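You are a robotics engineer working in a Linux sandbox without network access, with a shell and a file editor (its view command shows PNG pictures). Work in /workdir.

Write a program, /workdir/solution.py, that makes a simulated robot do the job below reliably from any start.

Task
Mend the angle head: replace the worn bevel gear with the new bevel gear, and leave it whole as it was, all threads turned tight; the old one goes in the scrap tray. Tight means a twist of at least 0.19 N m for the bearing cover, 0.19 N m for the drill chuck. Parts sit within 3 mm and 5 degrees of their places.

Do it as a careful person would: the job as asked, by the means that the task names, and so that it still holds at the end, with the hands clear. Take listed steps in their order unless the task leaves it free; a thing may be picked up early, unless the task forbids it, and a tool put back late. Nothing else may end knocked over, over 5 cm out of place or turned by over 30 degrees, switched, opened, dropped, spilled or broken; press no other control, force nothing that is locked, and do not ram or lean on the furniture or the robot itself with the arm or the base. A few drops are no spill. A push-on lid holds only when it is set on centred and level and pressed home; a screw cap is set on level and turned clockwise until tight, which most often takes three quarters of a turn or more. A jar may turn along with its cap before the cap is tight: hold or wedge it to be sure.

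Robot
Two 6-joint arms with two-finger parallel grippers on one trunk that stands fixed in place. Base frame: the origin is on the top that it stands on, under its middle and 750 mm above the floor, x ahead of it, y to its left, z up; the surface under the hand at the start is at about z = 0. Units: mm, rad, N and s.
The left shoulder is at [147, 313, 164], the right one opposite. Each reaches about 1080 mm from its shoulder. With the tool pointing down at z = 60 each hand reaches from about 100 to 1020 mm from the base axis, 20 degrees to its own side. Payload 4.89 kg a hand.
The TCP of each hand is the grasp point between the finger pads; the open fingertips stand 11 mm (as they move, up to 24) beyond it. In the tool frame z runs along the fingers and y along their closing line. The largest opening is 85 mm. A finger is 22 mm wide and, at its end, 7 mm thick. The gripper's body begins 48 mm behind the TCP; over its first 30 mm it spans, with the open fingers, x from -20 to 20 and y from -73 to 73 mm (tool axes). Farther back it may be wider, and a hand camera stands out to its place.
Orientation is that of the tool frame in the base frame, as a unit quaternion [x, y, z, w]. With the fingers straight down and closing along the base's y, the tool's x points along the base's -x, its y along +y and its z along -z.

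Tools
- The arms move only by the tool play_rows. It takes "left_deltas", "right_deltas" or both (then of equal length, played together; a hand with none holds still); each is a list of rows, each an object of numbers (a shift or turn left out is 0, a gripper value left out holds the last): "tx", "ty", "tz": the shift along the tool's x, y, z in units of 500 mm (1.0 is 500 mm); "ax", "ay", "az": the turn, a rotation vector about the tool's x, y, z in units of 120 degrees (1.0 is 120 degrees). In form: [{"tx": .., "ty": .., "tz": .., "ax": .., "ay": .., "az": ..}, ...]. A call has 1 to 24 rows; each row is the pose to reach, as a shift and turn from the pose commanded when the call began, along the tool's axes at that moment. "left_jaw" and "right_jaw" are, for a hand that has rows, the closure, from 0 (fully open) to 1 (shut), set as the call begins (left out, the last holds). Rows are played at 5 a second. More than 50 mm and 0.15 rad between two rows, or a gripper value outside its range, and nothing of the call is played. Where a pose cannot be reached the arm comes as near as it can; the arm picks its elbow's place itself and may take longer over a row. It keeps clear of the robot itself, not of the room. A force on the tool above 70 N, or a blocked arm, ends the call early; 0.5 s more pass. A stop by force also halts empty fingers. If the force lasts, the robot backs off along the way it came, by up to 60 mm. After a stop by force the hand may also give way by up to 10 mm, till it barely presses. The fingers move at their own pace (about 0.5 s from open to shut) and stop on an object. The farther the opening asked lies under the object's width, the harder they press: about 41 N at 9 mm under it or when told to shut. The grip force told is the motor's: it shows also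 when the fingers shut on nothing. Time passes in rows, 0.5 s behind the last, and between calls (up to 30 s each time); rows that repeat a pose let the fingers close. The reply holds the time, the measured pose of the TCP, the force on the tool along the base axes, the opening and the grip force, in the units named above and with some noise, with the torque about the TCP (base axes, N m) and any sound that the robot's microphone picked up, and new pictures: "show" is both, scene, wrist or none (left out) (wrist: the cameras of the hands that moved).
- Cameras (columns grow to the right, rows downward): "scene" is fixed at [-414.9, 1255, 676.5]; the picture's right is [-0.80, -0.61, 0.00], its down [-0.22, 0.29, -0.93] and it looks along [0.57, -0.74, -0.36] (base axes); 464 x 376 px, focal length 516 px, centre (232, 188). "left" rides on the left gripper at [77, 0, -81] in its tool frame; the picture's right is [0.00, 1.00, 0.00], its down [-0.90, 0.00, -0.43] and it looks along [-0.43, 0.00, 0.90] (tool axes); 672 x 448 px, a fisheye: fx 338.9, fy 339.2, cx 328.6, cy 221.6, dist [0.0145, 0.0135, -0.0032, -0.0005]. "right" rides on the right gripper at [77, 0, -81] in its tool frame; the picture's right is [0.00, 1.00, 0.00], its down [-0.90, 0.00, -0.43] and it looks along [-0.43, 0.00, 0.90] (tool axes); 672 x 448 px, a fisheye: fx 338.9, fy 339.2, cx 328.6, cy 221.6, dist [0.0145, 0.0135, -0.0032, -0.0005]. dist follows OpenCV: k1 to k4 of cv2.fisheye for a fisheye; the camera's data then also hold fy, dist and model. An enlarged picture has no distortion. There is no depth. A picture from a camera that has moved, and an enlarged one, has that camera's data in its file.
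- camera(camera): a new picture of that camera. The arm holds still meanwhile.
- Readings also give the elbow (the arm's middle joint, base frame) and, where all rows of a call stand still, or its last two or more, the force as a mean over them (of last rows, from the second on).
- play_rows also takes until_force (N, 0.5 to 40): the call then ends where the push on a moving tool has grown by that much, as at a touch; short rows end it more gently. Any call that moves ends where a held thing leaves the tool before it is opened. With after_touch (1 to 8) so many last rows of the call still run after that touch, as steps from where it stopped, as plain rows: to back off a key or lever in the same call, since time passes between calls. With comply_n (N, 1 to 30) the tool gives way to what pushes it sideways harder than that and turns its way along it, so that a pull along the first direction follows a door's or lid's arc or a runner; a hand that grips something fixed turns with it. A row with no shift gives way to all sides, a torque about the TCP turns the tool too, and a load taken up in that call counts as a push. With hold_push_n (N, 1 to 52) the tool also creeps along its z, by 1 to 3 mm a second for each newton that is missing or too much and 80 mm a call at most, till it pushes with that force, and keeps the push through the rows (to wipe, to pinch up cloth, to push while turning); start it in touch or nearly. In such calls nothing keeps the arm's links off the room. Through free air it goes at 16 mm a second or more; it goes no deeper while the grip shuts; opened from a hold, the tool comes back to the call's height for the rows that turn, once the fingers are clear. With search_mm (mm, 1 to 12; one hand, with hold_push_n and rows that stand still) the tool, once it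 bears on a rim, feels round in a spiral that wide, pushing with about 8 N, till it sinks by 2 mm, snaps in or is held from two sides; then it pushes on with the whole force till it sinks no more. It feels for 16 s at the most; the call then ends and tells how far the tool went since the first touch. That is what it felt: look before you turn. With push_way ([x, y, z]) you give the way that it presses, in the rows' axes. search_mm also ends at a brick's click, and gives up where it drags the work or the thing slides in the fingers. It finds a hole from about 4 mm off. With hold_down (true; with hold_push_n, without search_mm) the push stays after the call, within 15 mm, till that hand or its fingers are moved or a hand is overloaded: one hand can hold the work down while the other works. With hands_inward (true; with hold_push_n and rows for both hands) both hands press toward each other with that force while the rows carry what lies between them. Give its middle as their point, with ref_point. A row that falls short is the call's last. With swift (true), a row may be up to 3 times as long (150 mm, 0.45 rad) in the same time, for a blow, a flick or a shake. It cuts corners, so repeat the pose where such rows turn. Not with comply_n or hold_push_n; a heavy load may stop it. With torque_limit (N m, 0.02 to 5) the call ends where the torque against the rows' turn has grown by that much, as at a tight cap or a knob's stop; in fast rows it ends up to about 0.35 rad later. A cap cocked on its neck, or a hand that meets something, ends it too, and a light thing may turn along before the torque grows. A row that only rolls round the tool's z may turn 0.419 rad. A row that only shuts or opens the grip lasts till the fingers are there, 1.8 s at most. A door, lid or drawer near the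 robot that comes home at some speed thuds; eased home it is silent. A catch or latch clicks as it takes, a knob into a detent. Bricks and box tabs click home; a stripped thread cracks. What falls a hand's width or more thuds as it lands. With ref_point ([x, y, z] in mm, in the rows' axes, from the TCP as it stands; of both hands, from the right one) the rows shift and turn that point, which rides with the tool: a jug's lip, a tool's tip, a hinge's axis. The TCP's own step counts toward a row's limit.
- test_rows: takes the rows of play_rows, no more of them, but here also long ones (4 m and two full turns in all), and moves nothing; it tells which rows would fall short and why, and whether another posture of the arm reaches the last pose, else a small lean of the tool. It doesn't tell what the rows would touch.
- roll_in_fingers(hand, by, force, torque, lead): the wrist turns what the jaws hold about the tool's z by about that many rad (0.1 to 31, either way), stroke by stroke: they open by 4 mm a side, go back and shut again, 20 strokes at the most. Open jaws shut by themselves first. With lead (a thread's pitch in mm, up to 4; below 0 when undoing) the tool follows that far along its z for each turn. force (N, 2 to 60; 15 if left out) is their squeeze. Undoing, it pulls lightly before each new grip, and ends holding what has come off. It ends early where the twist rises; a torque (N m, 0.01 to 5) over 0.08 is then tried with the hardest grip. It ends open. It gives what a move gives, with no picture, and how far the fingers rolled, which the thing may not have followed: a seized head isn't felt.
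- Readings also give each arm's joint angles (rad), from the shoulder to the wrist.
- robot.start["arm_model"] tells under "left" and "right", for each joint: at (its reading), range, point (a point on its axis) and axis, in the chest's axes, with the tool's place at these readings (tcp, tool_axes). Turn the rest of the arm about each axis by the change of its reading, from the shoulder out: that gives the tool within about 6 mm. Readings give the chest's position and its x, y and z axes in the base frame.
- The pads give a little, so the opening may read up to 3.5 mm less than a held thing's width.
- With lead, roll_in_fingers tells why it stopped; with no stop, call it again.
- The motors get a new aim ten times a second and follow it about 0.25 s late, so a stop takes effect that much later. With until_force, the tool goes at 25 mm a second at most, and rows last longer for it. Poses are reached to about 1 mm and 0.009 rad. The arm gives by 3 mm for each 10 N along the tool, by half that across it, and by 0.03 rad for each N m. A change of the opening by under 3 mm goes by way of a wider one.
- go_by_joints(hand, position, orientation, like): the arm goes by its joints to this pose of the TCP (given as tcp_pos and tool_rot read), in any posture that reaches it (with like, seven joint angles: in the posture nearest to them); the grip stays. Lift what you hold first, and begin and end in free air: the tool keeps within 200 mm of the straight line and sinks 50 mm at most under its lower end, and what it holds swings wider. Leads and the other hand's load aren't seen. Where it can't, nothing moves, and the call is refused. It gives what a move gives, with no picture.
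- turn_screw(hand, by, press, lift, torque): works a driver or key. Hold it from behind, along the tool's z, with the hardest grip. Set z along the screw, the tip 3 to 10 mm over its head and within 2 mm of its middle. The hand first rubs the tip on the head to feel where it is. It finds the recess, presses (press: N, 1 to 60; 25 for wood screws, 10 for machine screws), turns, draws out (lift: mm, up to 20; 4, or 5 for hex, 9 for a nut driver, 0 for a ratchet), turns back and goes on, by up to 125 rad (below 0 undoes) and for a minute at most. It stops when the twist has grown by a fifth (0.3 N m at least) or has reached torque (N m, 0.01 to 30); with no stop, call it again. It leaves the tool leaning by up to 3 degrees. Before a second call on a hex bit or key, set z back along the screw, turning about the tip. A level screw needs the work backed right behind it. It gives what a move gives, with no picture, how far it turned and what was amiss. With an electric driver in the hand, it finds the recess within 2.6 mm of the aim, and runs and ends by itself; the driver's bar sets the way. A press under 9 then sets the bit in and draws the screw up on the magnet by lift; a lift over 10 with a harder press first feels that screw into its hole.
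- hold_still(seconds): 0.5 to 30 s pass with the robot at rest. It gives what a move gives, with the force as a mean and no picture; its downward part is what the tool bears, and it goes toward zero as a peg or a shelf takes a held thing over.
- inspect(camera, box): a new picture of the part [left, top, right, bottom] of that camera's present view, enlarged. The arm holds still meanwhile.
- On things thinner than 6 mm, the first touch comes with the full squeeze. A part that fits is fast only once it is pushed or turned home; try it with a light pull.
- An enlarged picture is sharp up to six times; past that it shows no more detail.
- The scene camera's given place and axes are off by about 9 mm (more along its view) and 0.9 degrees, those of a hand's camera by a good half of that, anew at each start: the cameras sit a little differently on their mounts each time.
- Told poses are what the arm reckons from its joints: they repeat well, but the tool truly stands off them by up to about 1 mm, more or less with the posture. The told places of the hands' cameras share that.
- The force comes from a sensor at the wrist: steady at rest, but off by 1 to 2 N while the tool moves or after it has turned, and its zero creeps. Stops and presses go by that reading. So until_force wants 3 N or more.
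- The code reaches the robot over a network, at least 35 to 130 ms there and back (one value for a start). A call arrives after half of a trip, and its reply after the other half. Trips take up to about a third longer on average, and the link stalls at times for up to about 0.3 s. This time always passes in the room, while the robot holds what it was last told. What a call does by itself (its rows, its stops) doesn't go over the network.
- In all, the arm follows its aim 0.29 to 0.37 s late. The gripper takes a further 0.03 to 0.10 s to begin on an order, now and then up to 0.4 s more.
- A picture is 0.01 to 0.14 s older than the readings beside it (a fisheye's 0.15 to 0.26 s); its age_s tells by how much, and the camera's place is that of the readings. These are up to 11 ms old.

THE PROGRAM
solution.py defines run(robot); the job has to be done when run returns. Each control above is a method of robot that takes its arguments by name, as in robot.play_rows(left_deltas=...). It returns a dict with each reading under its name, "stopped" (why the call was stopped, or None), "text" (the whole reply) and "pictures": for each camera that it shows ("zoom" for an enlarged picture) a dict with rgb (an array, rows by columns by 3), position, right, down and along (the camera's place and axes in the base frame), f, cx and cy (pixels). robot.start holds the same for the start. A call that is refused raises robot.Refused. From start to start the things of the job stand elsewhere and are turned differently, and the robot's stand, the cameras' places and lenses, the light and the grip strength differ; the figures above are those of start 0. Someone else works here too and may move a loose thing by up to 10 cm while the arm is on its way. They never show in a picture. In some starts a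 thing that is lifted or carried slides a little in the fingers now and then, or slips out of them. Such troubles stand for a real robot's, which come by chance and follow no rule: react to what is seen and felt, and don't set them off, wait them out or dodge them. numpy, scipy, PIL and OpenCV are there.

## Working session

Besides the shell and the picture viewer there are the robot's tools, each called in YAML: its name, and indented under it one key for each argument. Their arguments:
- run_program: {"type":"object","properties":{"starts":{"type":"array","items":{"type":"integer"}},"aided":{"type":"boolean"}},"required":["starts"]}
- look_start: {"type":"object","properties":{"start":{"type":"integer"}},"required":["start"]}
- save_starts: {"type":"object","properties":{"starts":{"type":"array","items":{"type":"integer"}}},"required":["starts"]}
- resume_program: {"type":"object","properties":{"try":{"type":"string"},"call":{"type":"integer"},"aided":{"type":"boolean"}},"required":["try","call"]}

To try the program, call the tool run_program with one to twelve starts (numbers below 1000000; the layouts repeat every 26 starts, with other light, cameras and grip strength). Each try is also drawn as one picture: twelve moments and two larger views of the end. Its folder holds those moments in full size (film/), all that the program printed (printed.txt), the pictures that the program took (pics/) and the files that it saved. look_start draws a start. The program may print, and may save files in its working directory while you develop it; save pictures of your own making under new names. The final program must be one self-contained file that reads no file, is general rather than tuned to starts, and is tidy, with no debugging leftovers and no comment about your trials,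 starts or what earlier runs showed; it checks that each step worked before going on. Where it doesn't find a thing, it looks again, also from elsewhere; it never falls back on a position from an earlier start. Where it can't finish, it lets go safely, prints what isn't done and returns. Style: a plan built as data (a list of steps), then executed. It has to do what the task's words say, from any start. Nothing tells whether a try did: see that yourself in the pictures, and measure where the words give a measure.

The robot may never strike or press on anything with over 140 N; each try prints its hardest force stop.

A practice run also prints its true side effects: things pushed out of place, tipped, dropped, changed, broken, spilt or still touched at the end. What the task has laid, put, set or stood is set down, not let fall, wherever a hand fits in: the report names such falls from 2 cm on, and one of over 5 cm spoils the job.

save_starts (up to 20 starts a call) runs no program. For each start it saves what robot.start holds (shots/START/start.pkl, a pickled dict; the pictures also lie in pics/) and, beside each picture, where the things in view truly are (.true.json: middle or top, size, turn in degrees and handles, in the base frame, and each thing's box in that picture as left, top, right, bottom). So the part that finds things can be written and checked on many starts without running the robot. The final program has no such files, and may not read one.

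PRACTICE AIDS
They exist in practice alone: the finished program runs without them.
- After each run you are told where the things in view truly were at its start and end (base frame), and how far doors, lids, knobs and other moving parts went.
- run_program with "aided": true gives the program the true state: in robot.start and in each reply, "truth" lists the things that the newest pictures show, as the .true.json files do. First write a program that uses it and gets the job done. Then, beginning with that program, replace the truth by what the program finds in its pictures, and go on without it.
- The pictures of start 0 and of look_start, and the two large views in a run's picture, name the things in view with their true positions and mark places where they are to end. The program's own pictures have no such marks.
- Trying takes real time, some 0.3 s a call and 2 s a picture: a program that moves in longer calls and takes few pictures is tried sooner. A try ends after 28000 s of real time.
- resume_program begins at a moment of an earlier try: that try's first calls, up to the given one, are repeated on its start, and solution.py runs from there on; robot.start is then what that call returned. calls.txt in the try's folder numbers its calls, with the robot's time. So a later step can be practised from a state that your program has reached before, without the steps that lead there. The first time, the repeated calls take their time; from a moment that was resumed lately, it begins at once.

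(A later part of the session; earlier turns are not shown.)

```bash
cd /workdir; cat src/40_bench.py src/50_arm.py src/55_turn.py
```

```text
# ---------------------------------------------------------------------------- the bench

CELL = 3.0
CORNER = np.array([-150.0, -450.0])
GRID = CORNER + CELL * np.stack(np.mgrid[:300, :450], -1)


def layer(z):
    return np.dstack([GRID, np.full(GRID.shape[:2], float(z))])


def away(point):
    """Each cell's distance from a point."""
    return np.linalg.norm(GRID - np.asarray(point)[:2], axis=-1)


def cell_of(points):
    index = np.rint((np.asarray(points)[..., :2] - CORNER) / CELL).astype(int)
    return np.clip(index[..., 0], 0, GRID.shape[0] - 1), np.clip(index[..., 1], 0, GRID.shape[1] - 1)


def room(free):
    """Each cell's distance from the nearest cell that isn't free."""
    return CELL * cv2.distanceTransform(free.astype(np.uint8), cv2.DIST_L2, 5)


def blurred(plan, radius):
    return cv2.GaussianBlur(plan, (0, 0), radius / CELL)


def largest(mask):
    labels, count = ndimage.label(mask)
    return labels == 1 + np.bincount(labels.ravel())[1:].argmax() if count else mask


def paint(plan, points, value):
    """Fill in the plan under a solid with these corners."""
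    corners = np.column_stack(cell_of(points)[::-1]).astype(np.int32)
    return cv2.fillConvexPoly(plan, cv2.convexHull(corners), value)


def footprint(points):
    return paint(np.zeros(GRID.shape[:2]), points, 1) > 0


class Bench:
    """What stands where, as plans seen from above."""

    def __init__(self):
        self.axis = None                 # of the spindle
        self.tray = self.plate = self.clutter = np.zeros(GRID.shape[:2], bool)
        self.poses = {}                  # where each part was last known to be
        mast = np.where(np.abs(GRID[..., 1]) < 35, 4 * (35 - GRID[..., 0]), 0)
        self.robot = np.max([mast, 130 * (away((0, 0)) < 70), 240 * (away(LEFT_BASE) < 80)], axis=0)
        self.fixed = self.robot

    @staticmethod
    def guess_axis(views):
        """Where a black chuck stands over a blue cover on a green plate, in all of the views."""
        stack = [("black", CHUCK.seat + 15, 12), ("blue", COVER.seat, 25), ("green", 6, 50)]
        score = np.prod([blurred(view.sample(view.shares[colour] * view.clear, layer(z)), radius)
                         for view in views for colour, z, radius in stack], axis=0)
        if score.max() ** (1 / (3 * len(views))) < 0.12:
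            raise Setback("the angle head isn't to be seen")
        return GRID.reshape(-1, 2)[score.argmax()]

    def chart(self, views, axis):
        """Enter the head, and whatever else keeps the bench from being bare in all of the views."""
        def block(heading, back, front, half_width):
            along, aside = np.moveaxis((GRID - axis) @ turn(z=heading)[:2, :2], -1, 0)
            return (back < along) & (along < front) & (np.abs(aside) < half_width)

        green = np.max([view.sample(view.shares["green"], layer(6)) for view in views], axis=0)
        heading = max(np.arange(0, math.tau, 0.05), key=lambda h: green[block(h, -40, 118, 50)].sum())
        self.axis, self.plate = axis, block(heading, -42, 120, 52)
        head = np.max([8 * self.plate, 6 * block(heading, -34, -6, 77), 6 * block(heading, 84, 112, 77),
                       52 * block(heading, 0, 130, 24), 62 * block(heading, 66, 94, 44),
                       52 * (away(axis) < 30), SPINDLE_TOP * (away(axis) < 6)], axis=0)
        bulk = np.dstack([GRID, np.where(away(axis) < 20, CHUCK.seat + CHUCK.shape.height, head)])[head > 0]
        known, bare = (head > 0) | self.tray, np.zeros(GRID.shape[:2], bool)
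        for view in views:
            level, eye = view.sample(view.level, layer(0)), view.pose[:3, 3]
            rough = cv2.morphologyEx(level, cv2.MORPH_GRADIENT, np.ones((3, 3))).mean(-1)
            bare |= ((view.sample(view.clear, layer(0)) > 0.99) & (np.ptp(level, axis=-1) < 0.22)
                     & (rough < 0.1) & (level.mean(-1) > -0.8))
        known |= footprint(np.r_[bulk, eye + (bulk - eye) * eye[2] / (eye[2] - bulk[:, 2:])])
        bare |= room(~known) < 20
        beyond = room(~ndimage.binary_fill_holes(room(~largest(room(bare) > 24)) < 27))
        self.clutter = room(beyond < 32) < 32
        # Cards that lean away from the robot stand beyond the head, so clutter there rises with depth.
        depth = CELL * np.cumsum(self.clutter & (GRID[..., 0] > GRID[self.plate][:, 0].max()), axis=0)
        self.fixed = np.max([self.robot, head, self.clutter * np.clip(2 * depth, 60, 290)], axis=0)

    def find_tray(self, view):
        """Enter the red tray if the view shows all of it."""
        rim, foot = (view.sample(view.shares["red"], layer(z)) > 0.4 for z in (28, 2))
        cells = GRID[largest(room(ndimage.binary_fill_holes(rim & foot)) > CELL)]
        if len(cells) * CELL ** 2 > 5000:
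            middle, size, angle = cv2.minAreaRect(cells.astype(np.float32))
            if 80 < min(size) and 110 < max(size) < 150:
                self.tray = footprint(cv2.boxPoints((middle, np.add(size, 2 * CELL), angle)))
                return True
        return False

    def sightings(self, view, part):
        """Places where a wide view shows a patch of the part's colour and size, likeliest first."""
        shape = part.shape
        share = view.sample(view.shares[shape.colour] * view.clear, layer(min(shape.height, 20)))
        if shape.colour == "red":
            share[room(~self.tray) < 15] = 0
        score = blurred(share, 0.5 * shape.radius) - blurred(share, 1.4 * shape.radius)
        peaks = ((score == ndimage.maximum_filter(score, 13)) & (score > 0.1)
                 & (room(self.clutter) < 15))
        if part in self.poses:
            score = score / (1 + away(self.poses[part][:2, 3]) / 100)
        return list(GRID[peaks][np.argsort(-score[peaks])])

    def follow_moves(self, view):
        """Shift each loose part that a wide view shows to have gone to a place near by."""
        for part, pose in self.poses.items():
            in_sight = view.sample(view.clear, carry(pose, part.shape.bands)).min() > 0.99
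            if in_sight and not self.on_spindle(part):
                middle = carry(pose, part.shape.middle)[:2]
                spot = min(self.sightings(view, part), key=lambda s: gap(s, middle), default=middle)
                if 15 < gap(spot, middle) < 130:
                    self.poses[part] = shift(*(spot - middle)) @ pose

    def floor(self, spot):
        return 4.0 if self.tray[cell_of(spot)] else 8.0 * self.plate[cell_of(spot)]

    def on_spindle(self, part):
        pose = self.poses.get(part)
        return (pose is not None and gap(pose[:2, 3], self.axis) < 4 and lean(pose) < 0.15
                and 30 < pose[2, 3] < SPINDLE_TOP)

    def seated(self, part, height):
        return self.on_spindle(part) and abs(self.poses[part][2, 3] - height) < 2.5

    def has_room_for(self, part, pose):
        """A part can't lie inside of what is fixed to the bench."""
        middle = carry(pose, part.shape.middle)
        return middle[2] > self.fixed[away(middle) < 6].min() or self.clutter[cell_of(middle)]

    def in_tray(self, part):
        middle = carry(self.poses[part], part.shape.middle)
        return room(self.tray)[cell_of(middle)] > 15 and middle[2] < 28

    def heights(self, without=None):
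        """The height of everything but one part."""
        bands = [band for part, pose in self.poses.items() if part is not without
                 for band in carry(pose, part.shape.bands)]
        parts = np.zeros(GRID.shape[:2])
        for band in sorted(bands, key=lambda points: points[:, 2].max()):
            paint(parts, band, band[:, 2].max())
        return np.max([self.fixed, parts, np.where(room(self.tray) > 9, 4, 29 * self.tray)], axis=0)

    def free_spots(self, part, need, count):
        """Spots with so much bare bench round them, or else the most, the handiest first."""
        space = room((self.heights(part) <= 0) & (away(LEFT_BASE) > 110) & (away((0, 0)) > 110))
        cost = (away(self.axis) + 12 * np.maximum(need - space, 0)
                + 4 * np.maximum(np.abs(GRID[..., 0] - self.axis[0]) - 85, 0))
        cost[(away(SHOULDER) > 850) | (away(SHOULDER) < 400) | (space < 40)] = np.inf
        return spread_out(cost, count, 45)

    def tray_spots(self, part):
        space = room(self.tray & (self.heights(part) < 10))
        return spread_out(np.where(space > 22, -space, np.inf), 7, 14)


def spread_out(cost, count, distance):
    spots = []
    while len(spots) < count and np.isfinite(cost.min()):
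        spots.append(GRID.reshape(-1, 2)[cost.argmin()])
        cost = np.where(away(spots[-1]) < distance, np.inf, cost)
    return spots


class Obstacles:
    """Tests poses of the hand against a plan of heights."""

    def __init__(self, heights):
        self.tight, self.loose = (
            cv2.dilate(heights.astype(np.float32), cv2.getStructuringElement(cv2.MORPH_ELLIPSE, (n, n)))
            for n in (3, 9))

    def headroom(self, poses, opening, load=np.zeros((0, 3))):
        """For each pose, the least height of the arm and its load over what is next to them, and
        over what is a little farther off; minus infinity where the arm can't take the pose."""
        headroom = np.full((2, len(poses)), -np.inf)
        possible = np.flatnonzero(Posture.of(poses).possible)
        skin = np.r_[hand_skin(round(opening)), load]
        for first in range(0, len(possible), 100):
            chunk = possible[first:first + 100]
            hands = skin @ poses[chunk, :3, :3].transpose(0, 2, 1) + poses[chunk, None, :3, 3]
            points = np.concatenate([hands, Posture.of(poses[chunk]).skin()], axis=1)
            cells = cell_of(points)
            headroom[:, chunk] = [(points[..., 2] - plan[cells]).min(1)
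                                  for plan in (self.tight, self.loose)]
        return headroom

    def holds(self, grip, poses, opening, rise=10.0):
        """For each slant at which a part in one of these poses can be gripped and raised so far:
        a cost and the best pose of the hand."""
        spins = np.array([turn(z=angle) for angle in np.arange(24) * math.tau / 24])
        slanted = np.array([grip.hand(slant) for slant in grip.slants])
        hands = np.array(poses)[:, None, None] @ spins[:, None] @ slanted
        downward = (hands[..., 2, 2] < -0.3) & (np.abs(hands[..., 2, 1]) < 0.55)
        (ranks, _, slants), hands = np.nonzero(downward), hands[downward]
        opened = hands @ shift(z=fingertip(grip.width) - fingertip(opening))
        tight, loose = self.headroom(opened, opening)
        raised = Posture.of(shift(z=rise) @ hands)
        cost = (2 * np.arccos(np.minimum(-hands[:, 2, 2], 1)) + 2 * np.abs(hands[:, 2, 1])
                + 0.1 * np.abs(raised.roll) + 0.1 * ranks + 0.5 * (loose < 1)
                + 0.03 * np.maximum(raised.stretch - EASY_STRETCH, 0))
        usable = np.flatnonzero((tight > 1) & raised.possible)
        return {grip.slants[slants[i]]: (cost[i], hands[i])
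                for i in usable[np.argsort(-cost[usable])]}
# ---------------------------------------------------------------------------- moving

class Arm:
    """The right arm and its camera. Rows count from the commanded pose, so that is kept as aim."""

    def __init__(self, robot):
        self.robot, self.readings = robot, dict(robot.start)
        self.aim = self.pose
        self.lens = robot.start["pictures"]["right"]
        self.mount, self.grey = np.eye(4), np.full(3, 128.0)
        self.camera = inverse(self.pose) @ self.view(self.lens).told

    @property
    def pose(self):
        return frame(Rotation.from_quat(self.readings["right_tool_rot"]).as_matrix(),
                     self.readings["right_tcp_pos"])

    @property
    def opening(self):
        return float(np.clip(self.readings["right_width"], 0, 85))

    @property
    def grips(self):
        return self.readings["right_grip_force"] > 6

    def twist(self, axis):
        """The torque on the hand round an upright axis, in N m."""
        x, y = (self.pose[:2, 3] - axis) / 1000
        force = self.readings["right_force"]
        return self.readings["right_ft_torque"][2] + x * force[1] - y * force[0]

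    def call(self, name, **arguments):
        try:
            reply = getattr(self.robot, name)(**arguments)
        except self.robot.Refused as refusal:
            raise Setback(f"{name} was refused: {refusal}") from None
        self.readings.update(reply)
        return reply

    def view(self, picture):
        view = View(picture, self.mount, self.grey)
        for box in finger_boxes(self.opening) + [PALM]:
            view.hide(carry(self.pose, list(itertools.product(*np.add(box, (-0.7, 0.7))))))
        return view

    def look(self, balance=False):
        """A wide view; with balance, its middle is taken to show mostly bare bench."""
        picture = self.call("camera", camera="right")["pictures"]["right"]
        if balance:
            self.grey = np.median(picture["rgb"][100:330, 200:450].reshape(-1, 3), axis=0)
        return self.view(picture)

    def zoom(self, point, radius, part):
        """An enlarged view of what lies within the radius of a point."""
        camera = self.pose @ self.camera @ self.mount
        distance = gap(point, camera[:3, 3])
        size = np.array(self.lens["rgb"].shape[1::-1])
        half = int(np.clip(radius * self.lens["f"] / distance, 40, 200))
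        middle = np.clip(project(self.lens, camera, point), half, size - half).astype(int)
        box = [int(edge) for edge in (*(middle - half), *(middle + half))]
        view = self.view(self.call("inspect", camera="right", box=box)["pictures"]["zoom"])
        if part in (WORN_GEAR, NEW_GEAR):
            view.fill_teeth(part.shape.colour, distance)
        return view

    def rows(self, poses):
        rows, previous = [], np.zeros(3)
        for pose in poses:
            step = inverse(self.aim) @ pose
            swing = rotvec(step)
            swing = previous = min(swing, swing - math.tau * unit(swing), key=lambda v: gap(v, previous))
            numbers = np.r_[step[:3, 3] / 500, swing / math.radians(120)]
            rows.append(dict(zip(("tx", "ty", "tz", "ax", "ay", "az"), numbers.round(7).tolist())))
        return rows

    def allows(self, poses):
        """Whether the arm gets through these poses without meeting the robot itself."""
        some = [poses[i] for i in np.unique(np.linspace(0, len(poses) - 1, 16).round().astype(int))]
        return "fall short" not in self.call("test_rows", right_deltas=self.rows(some))["text"]

    def play(self, poses, opening=None, **options):
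        """One call's worth of poses. Tells whether a limit given in the options ended it."""
        if opening is not None:
            options["right_jaw"] = float(np.clip(1 - opening / 85, 0, 1))
        reply = self.call("play_rows", right_deltas=self.rows(poses), **options)
        stopped, short = reply["stopped"] or "", "out of reach" in reply["text"]
        if "commanded pose" in stopped or short or "hold_push_n" in options:
            self.aim = self.pose
        elif stopped:
            self.aim = shift(z=self.pose[2, 3] - poses[-1][2, 3]) @ poses[-1]
        else:
            self.aim = poses[-1]
        if short or (stopped and "asked" not in stopped and "search_mm" not in options):
            raise Setback(stopped or "the arm fell short")
        return bool(stopped)

    def move(self, *goals, stride=40, **options):
        """Go straight to one pose after the other, so many mm a row."""
        poses = [pose for a, b in zip((self.aim, *goals), goals)
                 for pose in (*between(a, b, stride), b)][:-1]
        batch = 12 if max(gap(pose[:3, :3], self.aim[:3, :3]) for pose in poses) > 1.9 else 24
        return any(self.play(poses[i:i + batch], **options) for i in range(0, len(poses), batch))

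    def feel(self, rise, force):
        """Go up or down slowly; tells whether something stood against it."""
        return self.move(shift(z=rise) @ self.aim, stride=4 if abs(rise) > 30 else 2, until_force=force)

    def jaws(self, opening, rows=1):
        self.play([self.aim] * rows, opening)

    def trust_readings(self, share):
        """In free air, take part of the difference between aim and reading as the aim's error."""
        error = inverse(self.aim) @ self.pose
        if np.linalg.norm(error[:3, 3]) > 3:
            share = 1
        self.aim = self.aim @ nudge(share * np.r_[error[:3, 3], rotvec(error)])

    def line_up(self, goal):
        """Go to a pose near by, as exactly as the arm can."""
        for _ in range(4):
            self.play([*between(self.aim, goal, 15), goal])
            if gap(self.pose[:2, 3], goal[:2, 3]) < 0.4:
                break
            self.trust_readings(0.5)


def fold_left_arm(arm):
    """Tuck the left arm up and swing it back, which turns its shoulder away from the work."""
    model = arm.robot.start["arm_model"]["left"]
    now, back = arm.readings["left_joint angles"][0], 2.2
    for swing in np.linspace(now, back, 1 + math.ceil(abs(back - now) / 1.3)):
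        angles = [float(swing), -0.55, 0.0, 1.65, 1.1, math.pi / 2, 0.0]
        pose = shift(*arm.readings["chest position"])
        for axis, point, was, angle in zip(model["axis"], model["point"], model["at"], angles):
            pose = pose @ about(point, turn(*np.multiply(axis, angle - was)))
        pose = pose @ frame(np.transpose(model["tool_axes"]), model["tcp"])
        arm.call("go_by_joints", hand="left", position=pose[:3, 3].tolist(), like=angles,
                 orientation=Rotation.from_matrix(pose[:3, :3]).as_quat().tolist())
    if abs(arm.readings["left_joint angles"][0] - back) > 0.2:
        raise Setback("the left arm didn't swing back")


class Turning:
    """Turns a threaded part stroke by stroke: grip, swing round the spindle, open, swing back."""

    TWIST, LEAST_TWIST = 0.3, 0.25       # N m to tighten with, and to accept; the task asks for 0.19

    def __init__(self, arm, part, axis, height, hand, first, last):
        self.arm, self.part, self.axis, self.height = arm, part, axis, height
        self.hand, self.first, self.last = hand, first, last
        self.width, self.stroke = part.grips[0].width, last - first
        self.rate = 0.41 if hand[2, 2] < -0.9999 else 0.14
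        self.feed = part.pitch * self.stroke / math.tau
        self.most_strokes = math.ceil((part.thread + 2.5 * part.pitch) / self.feed)

    def stance(self, heading):
        return shift(*self.axis, self.height) @ turn(z=heading) @ self.hand

    def held(self):
        """The pose that the part would have if it were fixed in the hand."""
        return self.arm.pose @ inverse(self.hand)

    def swing(self, start, angle, rise=0.0, rate=None):
        shares = np.linspace(0, 1, 1 + math.ceil(abs(angle) / (rate or self.rate)))
        return [start @ inverse(self.hand) @ shift(z=s * rise) @ turn(z=s * angle) @ self.hand
                for s in shares]

    def regrip(self, heading, squeeze):
        arm, aimed = self.arm, self.arm.aim @ inverse(self.hand)
        middle = (self.first + self.last) / 2
        now = middle + wrap(math.atan2(aimed[1, 0], aimed[0, 0]) - middle)
        arm.jaws(self.width + 9)
        arm.play(self.swing(self.stance(now), heading - now))
        arm.trust_readings(0.5)
        arm.jaws(self.width - squeeze)
        if abs(arm.opening - self.width) > 3:
            raise Setback(f"the fingers didn't close on the {self.part.name}")

    def centre(self, before, after):
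        """The gripped part has pulled the hand round its true axis: move the estimate there."""
        spin = (after @ inverse(before))[:2, :2]
        centre = np.linalg.solve(np.eye(2) - spin, after[:2, 3] - spin @ before[:2, 3])
        self.axis += 0.4 * np.clip(centre - self.axis, -2, 2)

    def undo(self):
        """Unscrew till the part follows a light pull, and leave it resting on the spindle."""
        arm, part, pull = self.arm, self.part, 3.5
        for count in range(self.most_strokes):
            self.regrip(self.first, squeeze=8 if count else 12)
            before = self.held()
            if count == 0:
                arm.play(self.swing(arm.aim, 0.1, rate=0.025))
            poses = self.swing(arm.aim, self.stroke - 0.1 * (count == 0), self.feed)
            arm.play(poses[1:] + [shift(z=pull) @ poses[-1]] * 3)
            if self.held()[2, 3] - before[2, 3] > self.feed + 0.65 * pull:
                arm.move(shift(z=-pull) @ arm.aim)
                arm.jaws(self.width + 16)
                return
            self.centre(before, self.held())
            self.height = min(self.height + self.feed, part.seat + part.thread)
        raise Setback(f"the {part.name} doesn't come off its thread")

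    def do_up(self):
        """Run the part down with a light grip, then tighten it with a firm one. Gives the twist."""
        arm, part = self.arm, self.part
        for _ in range(self.most_strokes):
            self.regrip(self.last, squeeze=4.5)
            before = self.held()
            if not arm.play(self.swing(arm.aim, -self.stroke, -self.feed - 1)[1:], torque_limit=0.2):
                self.centre(before, self.held())
                self.height = max(self.height - self.feed, part.seat)
                continue
            self.regrip((self.first + self.last) / 2 + 0.22, squeeze=12)
            arm.play([arm.aim] * 3)
            slack = arm.twist(self.axis)
            if arm.play(self.swing(arm.aim, -0.44, rate=0.02)[1:], torque_limit=self.TWIST):
                arm.play([arm.aim] * 3)
                twist = abs(arm.twist(self.axis) - slack)
                if twist >= self.LEAST_TWIST:
                    arm.jaws(self.width + 16)
                    return twist
        raise Setback(f"the {part.name} doesn't get tight")
```

```bash
cd /workdir; cat src/60_job.py | head -330
```

```text
# ---------------------------------------------------------------------------- the job

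OVERVIEWS = [stance((310, y, z), math.pi, -0.44) for y, z in ((170, 380), (40, 390), (290, 350))]
LOOKING_OPENING = 60
HOVER = 64                       # height of empty fingertips, to pass over loose parts
SEEN, SURE = 0.6, 0.8            # scores from which a fit is believed, and no better one sought


@dataclass
class Hold:
    part: Part
    grip: Grip
    opening: float               # of the fingers before and after
    pose: np.ndarray             # of the part in the tool's frame
    start: np.ndarray            # of the hand where it picks the part up
    goal: np.ndarray             # of the part where it is to go

    @property
    def end(self):
        """The pose of the hand that puts the part at its goal."""
        return self.goal @ inverse(self.pose)


class Job:
    def __init__(self, robot):
        self.arm, self.bench = Arm(robot), Bench()
        self.hold = None
        self.wide_views, self.far_view = [], None

    # ---- getting about

    def load(self):
        return carry(self.hold.pose, self.hold.part.shape.skin) if self.hold else np.zeros((0, 3))

    def heights(self):
        return self.bench.heights(self.hold and self.hold.part)

    def above(self, hand):
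        """The pose over this one from which the hand can move off sideways. Should a part drop
        out of the fingers there, they pass over it."""
        beneath = min(150, self.heights()[away(hand[:3, 3]) < (60 if self.hold else 35)].max())
        tips = carry(hand, hand_skin(40))[:, 2].min()
        rise = max(HOVER, beneath + 10) - tips
        if self.hold:
            rise = beneath + max(self.hold.part.shape.height + 4 - tips,
                                 20 - carry(hand, self.load())[:, 2].min())
        return eased(shift(z=max(0, rise)) @ hand)

    def rise(self):
        self.arm.move(self.above(self.arm.aim), stride=15)

    def routes(self, start, goal):
        """Simple routes between two poses, the short and low ones first."""
        straight = np.r_[[start], between(start, goal, 10)]
        low, high = sorted([start[2, 3], goal[2, 3]])

        def stop(share, level, berth):
            """A point on the way at this level, at least so far from the left arm's base."""
            pose = straight[round(share * (len(straight) - 1))]
            out = max(0, berth - gap(pose[:2, 3], LEFT_BASE)) * (0 < share < 1)
            return eased(shift(*out * unit(pose[:2, 3] - LEFT_BASE), level - pose[2, 3]) @ pose)

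        levels = [high + rise for rise in (0, 30, 70, 130)] + [low, low + 35] * bool(self.hold)
        stops = [(0.25,), (0.5,), (0.75,), (0.25, 0.5, 0.75), (0, 0.25, 0.5, 0.75, 1)]
        routes = [[start, *(stop(share, level, berth) for share in shares), goal]
                  for shares, level, berth in itertools.product(stops, levels, (0, 185, 230))]
        return sorted([[start, goal]] + routes, key=lambda route: sum(
            (10 + gap(a, b)) * (a[2, 3] + b[2, 3]) for a, b in zip(route, route[1:])))

    def travel(self, goal, opening=None):
        """Go to a pose in free air by the first route that is clear."""
        arm, obstacles, margin = self.arm, Obstacles(self.heights()), 10 if self.hold else 3
        for route in self.routes(arm.aim, goal):
            path = np.concatenate([between(a, b, 8) for a, b in zip(route, route[1:])])
            tight, loose = obstacles.headroom(path, max(arm.opening, opening or 0), self.load())
            clear = loose > margin
            for end in (0, -1):
                if loose[end] <= margin:
                    near = np.linalg.norm(path[:, :2, 3] - path[end, :2, 3], axis=1) < 30
                    clear |= near & (tight > 0)
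            if clear.all() and arm.allows(path):
                arm.move(*route[1:], stride=25 if self.hold else 45, opening=opening)
                arm.trust_readings(0.4)
                return
        raise Setback("there is no clear way for the hand")

    # ---- looking

    def look_round(self, overview=OVERVIEWS[0]):
        """From above, bring the places of the tray and of the loose parts up to date."""
        if gap(self.arm.aim, overview) > 5:
            self.travel(overview, LOOKING_OPENING)
        view, bench = self.arm.look(), self.bench
        bench.find_tray(view)
        bench.follow_moves(view)
        return view

    def measure(self, part, guess, far=False):
        """Look closely at where a part is thought to be. Gives its pose and the fit's score."""
        bench, middle = self.bench, carry(guess, part.shape.middle)
        view = self.arm.zoom(middle, 65, part)
        views = [view] if far or self.far_view is None else [self.far_view, view]
        self.far_view = view if far else None
        pose, score = guess, 0.0
        if gap(middle[:2], bench.axis) < 35:
            top = min(part.seat + part.shape.height, SPINDLE_TOP)
            if part is not CHUCK:
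                view.hide(carry(shift(*bench.axis), Shape.rings([6, 6], [top, SPINDLE_TOP], 12)[0]))
            starts = [shift(*bench.axis, z) for z in np.arange(part.seat, SPINDLE_TOP, 4.5)]
            pose, score = best_fit(part.shape, [view], starts, np.diag([1, 1, 3, 0.02, 0.02, 0]))
            score *= gap(pose[:2, 3], bench.axis) < 3.5
            pose = shift(*bench.axis, pose[2, 3])
        if score < 0.7:
            loose, loose_score = locate(part, views, guess, bench.floor(middle))
            if loose_score > score and bench.has_room_for(part, loose):
                return loose, loose_score
        return pose, score

    def confirm(self, part):
        """From near by, see whether a part is where it is thought to be, and how exactly."""
        pose, score = self.measure(part, self.bench.poses[part])
        if score >= SEEN:
            self.bench.poses[part] = pose
        return score >= SEEN

    def guesses(self, part):
        """Poses near which the part may be, from one viewpoint after the other."""
        bench, known = self.bench, self.bench.poses.get(part)
        for overview in OVERVIEWS:
            spots = bench.sightings(self.look_round(overview), part)[:4]
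            if known is not None and gap(known[:2, 3], bench.axis) < 60:
                yield shift(*bench.axis, part.seat + part.thread)
            elif known is not None:
                spots.insert(1, known[:2, 3])
            for spot in spots + bench.tray_spots(part)[:1]:
                yield leaning(part.shape, spot, 0, 0, bench.floor(spot))

    def find(self, part):
        """Find a part wherever it is, looking from several places if need be."""
        best, best_score = None, 0.0
        for guess in self.guesses(part):
            pose, score = self.measure(part, guess, far=True)
            if score > best_score:
                best, best_score = (pose, self.far_view), score
            if score >= (SEEN if gap(pose[:2, 3], self.bench.axis) < 1 else SURE):
                break
        if best_score < SEEN:
            raise Setback(f"the {part.name} isn't to be found")
        self.bench.poses[part], self.far_view = best

    # ---- picking and placing

    def choose_hold(self, part, choices):
        """A hold that works both where the part is and at a goal; the choices are lists of
        goals, the most wanted first."""
        bench, pose = self.bench, self.bench.poses[part]
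        obstacles = Obstacles(bench.heights(part))

        def holds(grip, poses, opening):
            on_axis = gap(poses[0][:2, 3], bench.axis) < 10
            return obstacles.holds(grip, poses, opening, 8 + on_axis * (SPINDLE_TOP - poses[0][2, 3]))

        ways = [(grip, grip.width + slack) for grip in part.grips for slack in (18, 9)]
        at_start = [holds(grip, [pose], opening) for grip, opening in ways]
        for goals in filter(len, choices):
            for (grip, opening), here in zip(ways, at_start):
                if here and (grip is part.grips[0] or gap(goals[0][:2, 3], bench.axis) > 10):
                    there = holds(grip, goals, opening)
                    slants = here.keys() & there.keys()
                    if slants:
                        slant = min(slants, key=lambda s: here[s][0] + there[s][0])
                        in_tool = inverse(grip.hand(slant))
                        return Hold(part, grip, opening, in_tool, here[slant][1],
                                    there[slant][1] @ in_tool)
        raise Setback(f"the hand can't get a useful hold of the {part.name}")

    def approach(self, part, choices):
        """Go over the part and plan the hold again on a close look, till the plan stands."""
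        hold = self.choose_hold(part, choices())
        for _ in range(3):
            self.travel(self.above(hold.start), hold.opening)
            if not self.confirm(part):
                raise Setback(f"the {part.name} is no longer where it was")
            planned, hold = hold.start, self.choose_hold(part, choices())
            if gap(planned, hold.start) < 10 and gap(planned[:3, :3], hold.start[:3, :3]) < 0.45:
                break
        self.travel(self.above(hold.start), hold.opening)
        return hold

    def pick_up(self, part, choices):
        """Take the part so that it can be brought to one of the goals that choices() gives."""
        arm, bench = self.arm, self.bench
        hold = self.approach(part, choices)
        if arm.move(hold.start, stride=4.5, until_force=8):
            raise Setback(f"the fingers met something on their way to the {part.name}")
        arm.jaws(hold.grip.width - 12)
        if abs(arm.opening - hold.grip.width) > 4.5:
            arm.jaws(hold.opening)
            raise Setback(f"the fingers didn't close on the {part.name}")
        self.hold = hold
        lift = SPINDLE_TOP + 6 - bench.poses[part][2, 3] if bench.on_spindle(part) else 8
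        if arm.feel(lift, force=14):
            self.let_go()
            raise Setback(f"the {part.name} doesn't come free")
        self.rise()
        self.check_hold()

    def check_hold(self):
        arm = self.arm
        if not arm.grips:
            arm.call("hold_still", seconds=0.5)
        if not arm.grips or arm.opening < 4:
            name = self.hold.part.name
            self.let_go()
            raise Setback(f"the {name} slipped out of the fingers")

    def see_in_hand(self):
        """See how the part now sits in the fingers, for it may have slid or swung."""
        arm, hold, shape = self.arm, self.hold, self.hold.part.shape
        expected = arm.pose @ hold.pose
        view = arm.zoom(carry(expected, shape.middle), 48, hold.part)
        starts = [shift(z=-slide) @ expected @ about(shape.middle, turn(y=angle))
                  for angle in (0, -0.2, 0.2) for slide in (0, 3, 6, 10)]
        pose, score = best_fit(shape, [view], starts, np.diag([3, 1, 3, 0.005, 0.1, 0]))
        if score >= SEEN:
            hold.pose = inverse(arm.pose) @ pose
        return score >= SEEN

    def bring(self):
        """Carry the part over its goal. Tells whether it could be seen in the fingers there."""
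        self.travel(self.above(self.hold.end))
        self.check_hold()
        return self.see_in_hand()

    def let_go(self):
        hold, self.hold = self.hold, None
        self.bench.poses[hold.part] = squared(hold.part, self.arm.pose @ hold.pose)
        self.arm.jaws(hold.opening, rows=2)

    def set_down(self):
        """Lower the part till it bears on something, let go and rise."""
        lowest = carry(self.arm.pose, self.load())[:, 2].min()
        if not self.arm.feel(-max(lowest - 14, 1), force=5):
            self.arm.feel(-26, force=4)
        self.let_go()
        self.rise()

    def put_down(self):
        """Set the part at its goal on the bench or in the tray, and see how it lies there."""
        part = self.hold.part
        self.bring()
        self.arm.move(self.above(self.hold.end), stride=15)
        self.set_down()
        if not self.confirm(part):
            self.find(part)

    def slide_on(self):
        """Bring the part over the spindle, slide it down to its goal, let go and look."""
        arm, hold = self.arm, self.hold

        def excess():
            return (arm.pose @ hold.pose)[2, 3] - hold.goal[2, 3]

        if not self.bring():
            raise Setback(f"the {hold.part.name} sits badly in the fingers")
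        arm.line_up(shift(z=SPINDLE_TOP + 6 - hold.goal[2, 3]) @ hold.end)
        arm.feel(-excess() - 3, force=8)
        if excess() > 2.5:
            arm.play([arm.aim] * 3, hold_push_n=8, search_mm=4, push_way=(-arm.aim[2, :3]).tolist())
            arm.feel(-max(excess(), 0) - 3, force=8)
        self.check_hold()
        if excess() > 4:
            raise Setback(f"the {hold.part.name} doesn't go down the spindle")
        self.let_go()
        self.rise()
        if not self.confirm(hold.part):
            self.find(hold.part)

    def standing_places(self, part):
        """Goals on the bare bench: standing up if it can be done, else a step on the way there."""
        bench, now = self.bench, lean(self.bench.poses[part])
        yield [shift(*spot) for spot in bench.free_spots(part, 68, 5)]
        spots = bench.free_spots(part, 130, 4)
        yield [shift(*spot) for spot in spots]

        def lying(angle):
            return [leaning(part.shape, spot, angle, heading)
                    for spot in spots for heading in headings_for(angle, 12)]

        steps = [*np.arange(0.2, min(part.rights, now), 0.2), *(a for a in part.rests[1:] if a < now - 0.5)]
        yield from map(lying, steps)
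        obstacles = Obstacles(bench.heights(part))
        grip = part.grips[now > 2]
        onward = obstacles.holds(grip, lying(steps[-1] if steps else 0), grip.width + 18).keys()
        turned = lying(min(part.rests, key=lambda angle: abs(angle - now)))
        promise = [len(onward & obstacles.holds(grip, [pose], grip.width + 18).keys()) for pose in turned]
        yield from ([turned[i]] for i in np.argsort(promise)[::-1][:8])

    def stands_free(self, part):
        pose = self.bench.poses[part]
        return lean(pose) < 0.1 and pose[2, 3] < 2.5

    def stand_up(self, part):
        for _ in range(5):
            if self.stands_free(part):
                return
            self.pick_up(part, lambda: self.standing_places(part))
            self.put_down()
        raise Setback(f"the {part.name} won't stand on the bench")

    # ---- turning the threads

    def reach_for_thread(self, part):
        """Go over a part on the spindle. Gives the hand's pose in the part's frame and the
        headings between which the hand can swing round the spindle."""
        bench, grip = self.bench, part.grips[0]
        obstacles, seat = Obstacles(bench.heights(part)), shift(*bench.axis, part.seat)
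        x, y = bench.axis - SHOULDER[:2]
        headings = math.atan2(y, x) - 0.15 + np.arange(-math.tau, 0, 0.05)
        options = []
        for slant in range(0, 37, 6):
            hands = np.array([seat @ turn(z=heading) @ grip.hand(slant) for heading in headings])
            clear = obstacles.headroom(hands, grip.width + 12)[0] > 1
            run = headings[largest(clear & Posture.of(shift(z=part.thread + 4) @ hands).possible)][:72]
            options.append((len(run) * (1 - slant / 60 if slant else 3), grip.hand(slant), list(run)))
        _, hand, run = max(options, key=lambda option: option[0])
        if len(run) > 10:
            self.travel(self.above(seat @ turn(z=np.mean(run)) @ hand), grip.width + 16)
        for _ in range(2):
            while len(run) > 10 and not self.arm.allows([seat @ turn(z=h) @ hand for h in run[len(run) // 2:]]):
```

```bash
cd /workdir; cat src/60_job.py | tail -n +331; cat src/70_plan.py
```

```text
                run = run[:-3]
            run.reverse()
        if len(run) <= 10:
            raise Setback(f"the hand has no room to turn the {part.name}")
        return hand, run[1], run[-2]

    def turning(self, part):
        hand, first, last = self.reach_for_thread(part)
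        turning = Turning(self.arm, part, self.bench.axis, self.bench.poses[part][2, 3], hand, first, last)
        if self.arm.move(turning.stance((first + last) / 2), stride=4.5, until_force=8):
            raise Setback(f"the fingers met something on their way to the {part.name}")
        return turning

    # ---- the steps of the plan

    def make_room(self):
        """fold the left arm away"""
        fold_left_arm(self.arm)
        self.arm.move(shift(z=max(0, 400 - self.arm.aim[2, 3])) @ self.arm.aim)

    def survey(self):
        """look the bench over"""
        bench, self.wide_views = self.bench, []
        for overview in OVERVIEWS[1:]:
            self.travel(overview, 85)
            self.wide_views.append(self.arm.look(balance=not self.wide_views))
            bench.find_tray(self.wide_views[-1])
        axis = bench.guess_axis(self.wide_views)
        bench.poses = {CHUCK: shift(*axis, CHUCK.seat)}
        bench.chart(self.wide_views, axis)

    def find_spindle(self):
        """measure where the spindle stands"""
        arm, bench = self.arm, self.bench
        chuck, views = bench.poses[CHUCK], []
        over = self.above(stance((*bench.axis, SPINDLE_TOP), -1.6, 0))
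        for pose in [OVERVIEWS[-1]] + [over @ turn(z=roll) for roll in (-2.4, -1.0, 0.4)]:
            self.travel(pose, LOOKING_OPENING)
            views.append(arm.zoom(carry(chuck, (0, 0, 10)), 62, CHUCK))
        mount, chuck, score = calibrate(views, chuck)
        if score < 0.55:
            self.survey()
            raise Setback("the head's outline doesn't fit its pictures")
        arm.mount = mount
        bench.poses = {part: shift(*chuck[:2, 3], part.seat) for part in (WORN_GEAR, BEARING, COVER, CHUCK)}
        for view in self.wide_views:
            view.pose = view.told @ mount
        bench.chart(self.wide_views, chuck[:2, 3].copy())

    def have_ready(self, part):
        """find the {}"""
        self.find(part)

    def take_off(self, part):
        """take the {} off and stand it aside"""
        if part.pitch and self.bench.on_spindle(part):
            self.turning(part).undo()
            self.bench.poses[part] = shift(*self.bench.axis, part.seat + part.thread)
            self.rise()
        self.find(part)
        self.stand_up(part)

    def scrap(self, part):
        """have the {} in the scrap tray"""
        bench = self.bench

        def in_tray():
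            rest = min(part.rests, key=lambda angle: abs(angle - lean(bench.poses[part])))
            yield [leaning(part.shape, spot, rest, heading, 4) for spot in bench.tray_spots(part)
                   for heading in headings_for(rest, 8)]
            yield from self.standing_places(part)

        if not any(bench.find_tray(self.look_round(overview)) for overview in OVERVIEWS):
            raise Setback("the scrap tray isn't to be seen")
        self.find(part)
        if not bench.in_tray(part):
            self.pick_up(part, in_tray)
            self.put_down()
            self.look_round()
        if not bench.in_tray(part):
            raise Setback(f"the {part.name} isn't in the tray")

    def put_on(self, part):
        """put the {} on the spindle"""
        bench, height = self.bench, part.seat + part.thread

        def places():
            if lean(bench.poses[part]) < 0.3:
                yield [shift(*bench.axis, height)]
            yield from self.standing_places(part)

        self.find(part)
        for _ in range(5):
            if bench.seated(part, height):
                return
            self.pick_up(part, places)
            if gap(self.hold.goal[:2, 3], bench.axis) < 10:
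                self.slide_on()
            else:
                self.put_down()
        raise Setback(f"the {part.name} doesn't sit in its place")

    def screw_tight(self, part):
        """screw the {} tight"""
        if not self.bench.on_spindle(part):
            self.put_on(part)
        turning = self.turning(part)
        twist = turning.do_up()
        self.rise()
        ran_down = turning.height < part.seat + 1.5
        if not (self.confirm(part) and self.bench.seated(part, part.seat) or ran_down):
            self.take_off(part)
            raise Setback(f"the {part.name} jammed before it was down")
        print(f"The {part.name} is tight at {twist:.2f} N m.")

    def withdraw(self):
        """take the hand clear"""
        self.travel(OVERVIEWS[0], LOOKING_OPENING)

    # ---- after a setback

    def recover(self):
        """Get the hand empty and clear: what it still holds is set down, not dropped."""
        arm, bench, hold = self.arm, self.bench, self.hold
        self.far_view = None
        if hold and not arm.grips:
            self.let_go()
        elif hold:
            try:
                arm.feel(self.above(arm.aim)[2, 3] - arm.aim[2, 3], force=14)
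                self.rise()
                for spot in bench.free_spots(hold.part, 90, 1):
                    middle = carry(arm.aim @ hold.pose, hold.part.shape.middle)
                    self.travel(self.above(shift(*spot) @ shift(*-middle) @ arm.aim))
            finally:
                self.set_down() if arm.grips else self.let_go()
        else:
            arm.jaws(max(arm.opening, min(arm.opening + 9, LOOKING_OPENING)))
        arm.trust_readings(0.5)
        self.rise()


PLAN = [
    (Job.make_room,),
    (Job.survey,),
    (Job.find_spindle,),
    (Job.have_ready, NEW_GEAR),
    (Job.take_off, CHUCK),
    (Job.take_off, COVER),
    (Job.take_off, BEARING),
    (Job.scrap, WORN_GEAR),
    (Job.put_on, NEW_GEAR),
    (Job.put_on, BEARING),
    (Job.put_on, COVER),
    (Job.screw_tight, COVER),
    (Job.put_on, CHUCK),
    (Job.screw_tight, CHUCK),
    (Job.scrap, WORN_GEAR),
    (Job.withdraw,),
]
ATTEMPTS = 6


def describe(step):
    action, *parts = step
    return action.__doc__.format(*(part.name for part in parts))


def attempt(job, step):
    """Do one step, starting it afresh after each setback. Tells whether it got done."""
    action, *parts = step
    for _ in range(ATTEMPTS):
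        try:
            action(job, *parts)
            return True
        except Setback as setback:
            print(f"Setback in '{describe(step)}': {setback}")
        try:
            job.recover()
        except Setback as setback:
            print(f"Setback while getting clear: {setback}")
    return False


def run(robot):
    job = Job(robot)
    for index, step in enumerate(PLAN):
        if not attempt(job, step):
            attempt(job, PLAN[-1])
            print("Not done:", "; ".join(describe(left) for left in PLAN[index:-1]))
            return
    print("Done: the new gear is in, the head is closed tight and the worn gear is in the tray.")
```

```bash
cd /workdir; ls dev runs | head -80; cat dev/harness.py dev/x_drop.py dev/ed.py
```

```text
dev:
build.sh
c1.py
drops.py
e1.py
e2.py
e3.py
e4.py
e5.py
e6.py
ed.py
fake.py
harness.py
lib0.py
mont.py
off.py
pm.py
pr.sh
rect.py
survey.py
t1.py
t2.py
t3.py
t4.py
tloc.py
util.py
x_drop.py
x_few.py
x_short.py

runs:
002_start1
004_start2
006_start14
006_start2
007_start1
008_start1
009_start14
009_start2
009_start47
010_start1
011_start12
011_start2
011_start20
011_start47
011_start5
011_start9
012_start12
012_start2
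012_start20
012_start21
012_start5
012_start9
013_start0
013_start14
013_start15
013_start23
014_start0
014_start14
014_start15
014_start21
014_start23
014_start5
015_start260
015_start261
015_start262
015_start263
015_start264
015_start266
015_start267
015_start268
015_start269
015_start270
015_start271
015_start274
016_start272
016_start273
016_start276
016_start277
016_start278


# ======== development harness (not part of the solution)
import builtins, pickle, time, traceback
np.set_printoptions(precision=1, suppress=True, linewidth=250)
_log = open('log.txt', 'a'); _calls = open('moves.txt', 'a'); _S = {'n': 0, 'c': 0, 'job': None, 'truth': {}}
def log(*a):
    t = _S['job'].arm.readings.get('t') if _S['job'] else 0
    for f in (_log, _calls): builtins.print('%s c%d' % (t, _S['c']), *a, file=f, flush=True)
def print(*a): builtins.print(*[str(x)[:110] for x in a]); log('PRINT', *a)
def _h(T): return '%s hd%.2f tl%.2f' % (T[:3, 3], math.atan2(T[1, 0], T[0, 0]), math.pi - lean(T))
def _p(part, T): return '%s ln%.0f hd%.0f' % (carry(T, part.shape.middle), math.degrees(lean(T)), math.degrees(math.atan2(T[1, 2], T[0, 2])))
def _t(part):
    t = _S['truth'].get(part.name)
    return 'TRUE %s ln%s' % (t['centre'], t['tilt']) if t else ''
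_call = Arm.call
def call(self, name, **k):
    r = _call(self, name, **k); _S['c'] += 1
    for t in r.get('truth') or []: _S['truth'][t['name']] = t
    L = self.readings
    ex = [l for l in r['text'].split('\n') if not l.startswith(('left_', 'right_', 'chest', 't:', 'right joints allow', 'stopped', 'stops so'))]
    if name == 'play_rows':
        builtins.print(L['t'], 'c%d' % _S['c'], len(k['right_deltas']), _h(self.pose), 'F', L['right_force'], 'T', L['right_ft_torque'], 'w', L['right_width'], L['right_grip_force'], (r['stopped'] or '')[:90], *ex, file=_calls, flush=True)
        if ex: log('NOTE', *ex)
    if name == 'test_rows' and 'fall short' in r['text']: log('TEST', r['text'][:200])
    return r
Arm.call = call
_view = Arm.view
def view(self, picture):
    v = _view(self, picture); _S['n'] += 1; v.n = _S['n']; _S['view'] = v
    d = dict(picture); d['rgb'] = cv2.imencode('.png', d['rgb'][..., ::-1])[1]
    d.update(tool=self.pose, opening=self.opening, mount=self.mount, grey=self.grey, truth=dict(_S['truth']))
    pickle.dump(d, open('v%03d.pkl' % v.n, 'wb')); return v
Arm.view = view
def _draw(v, part, pose, tag):
    im = v.lens['rgb'].copy()
    if pose is not None:
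        for u in v.project(carry(pose, part.shape.outline(carry(inverse(pose), v.pose[:3, 3]))[0])): cv2.circle(im, (int(round(u[0])), int(round(u[1]))), 2, (0, 255, 0), -1)
    cv2.imwrite('o%03d_%s.jpg' % (v.n, tag), im[..., ::-1])
def _wrap(owner, name, after):
    f = owner[name] if isinstance(owner, dict) else getattr(owner, name)
    @functools.wraps(f)
    def g(*a, **k):
        t = time.process_time(); r = f(*a, **k); _S['dt'] = time.process_time() - t; after(r, *a, **k); return r
    owner.__setitem__(name, g) if isinstance(owner, dict) else setattr(owner, name, g)
_wrap(globals(), 'best_fit', lambda r, *a, **k: _S.update(fit=r, how='fit'))
_wrap(globals(), 'locate', lambda r, *a, **k: _S.update(fit=r, how='loc'))
def _m(r, job, part, guess, far=False, **k):
    log('measure v%d' % _S['n'], part.name, 'far' * far, _S['how'], '%.2f' % r[1], _p(part, r[0]), _t(part), '%.1fs' % _S['dt']); _draw(_S['view'], part, r[0], part.name[-4:])
_wrap(Job, 'measure', _m)
_bring = Job.see_in_hand
def bring(job):
    h = job.hold; was = h.pose; n = _S['n']
    try: return _bring(job)
    finally:
        if _S['n'] > n:
            e = inverse(job.arm.pose @ was) @ _S['fit'][0]
            log('inhand v%d' % _S['n'], h.part.name, '%.2f' % _S['fit'][1], e[:3, 3], np.degrees(rotvec(e)), _p(h.part, _S['fit'][0]), _t(h.part)); _draw(_S['view'], h.part, _S['fit'][0], 'hand')
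Job.see_in_hand = bring
_wrap(Job, 'choose_hold', lambda h, job, part, c: log('hold', h.grip.width, h.opening, _h(h.start), '->', _p(part, h.goal), _h(h.goal @ inverse(h.pose)), '%.1fs' % _S['dt']))
_wrap(globals(), 'calibrate', lambda r, v, c: log('calib', r[0][:3, 3], np.degrees(rotvec(r[0])), 'axis', r[1][:3, 3], 'guess', c[:2, 3], '%.2f' % r[2], _t(CHUCK)))
_wrap(Turning, 'centre', lambda r, s, a, b: builtins.print('    axis', s.axis, file=_calls))
_wrap(Turning, 'undo', lambda r, s: log('undone', s.axis, 'h %.1f range %.2f %.2f rate %.2f' % (s.height, s.first, s.last, s.rate), _t(s.part)))
_wrap(Turning, 'do_up', lambda r, s: log('tight %.2f' % r, s.axis, 'h %.1f' % s.height, _t(s.part)))
def _map(job, name):
    H = job.bench.heights(); cv2.imwrite(name, cv2.applyColorMap(np.uint8(255 * np.sqrt(np.clip(H / 330, 0, 1))), cv2.COLORMAP_TURBO))
_attempt = attempt
def attempt(job, step):
    _S['job'] = job; log('STEP', describe(step)); k = PLAN.index(step)
    b = job.bench
    pickle.dump(dict(call=_S['c'], aim=job.arm.aim, mount=job.arm.mount, grey=job.arm.grey, camera=job.arm.camera, lens=dict(job.arm.lens), bench={a: (x.astype(np.float16) if a in ('robot', 'fixed') else x) for a, x in vars(b).items() if a != 'poses'}, poses={p.name: x for p, x in b.poses.items()}), open('state%02d_c%d.pkl' % (k, _S['c']), 'wb'))
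    try: r = _attempt(job, step)
    except Exception: log(traceback.format_exc()); raise
    if k == 3 or not r: _map(job, 'map%d.png' % k)
    return r

ATTEMPTS = 5
def print(*a): log('PRINT', *a); ('one' in a[0][:9]) and builtins.print(' '.join(a)[:70])
_D = {'rng': None, 'armed': False}
_att2 = attempt
def attempt(job, step):
    if _D['rng'] is None: _D['rng'] = np.random.default_rng(int(job.arm.lens['rgb'].sum()))
    _D['armed'] = _D['rng'].random() < 0.8
    return _att2(job, step)
_move = Arm.move
def move(self, *goals, stride=40, **o):
    h = _S['job'] and _S['job'].hold
    if h and stride == 25 and _D['armed']:
        _D['armed'] = False
        poses = [p for a, b in zip((self.aim, *goals), goals) for p in between(a, b, stride)]
        w = np.array([p[2, 3] for p in poses]) ** 2; k = _D['rng'].choice(len(poses), p=w / w.sum()); a = poses[k - 1] if k else self.aim
        mid = between(a, poses[k], 2); first = poses[:k] + [mid[_D['rng'].integers(len(mid))]]
        for i in range(0, len(first), 12): self.play(first[i:i + 12])
        at = carry(self.pose @ h.pose, (0, 0, 0))
        try: self.play((poses[k:] + poses[-1:] * 3)[:3], h.grip.width + 8); self.jaws(h.grip.width - 12)
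        finally: log('DROP', h.part.name, 'from', at, 'axis', _S['job'].bench.axis)
        raise Setback('dropped by the test')
    return _move(self, *goals, stride=stride, **o)
Arm.move = move
def sub(f,a,b):
    f='/workdir/src/'+[x for x in __import__('os').listdir('/workdir/src') if x.startswith(str(f))][0] if isinstance(f,int) else f
    s=open(f).read();assert s.count(a)==1,(f,s.count(a),a[:70]);open(f,'w').write(s.replace(a,b))
def block(f,a,z,b):
    """replace from a up to (not including) z"""
    f='/workdir/src/'+[x for x in __import__('os').listdir('/workdir/src') if x.startswith(str(f))][0] if isinstance(f,int) else f
    s=open(f).read();assert s.count(a)==1,(f,s.count(a),a[:70]);i=s.index(a);j=s.index(z,i+len(a)) if z else len(s);open(f,'w').write(s[:i]+b+s[j:])
```

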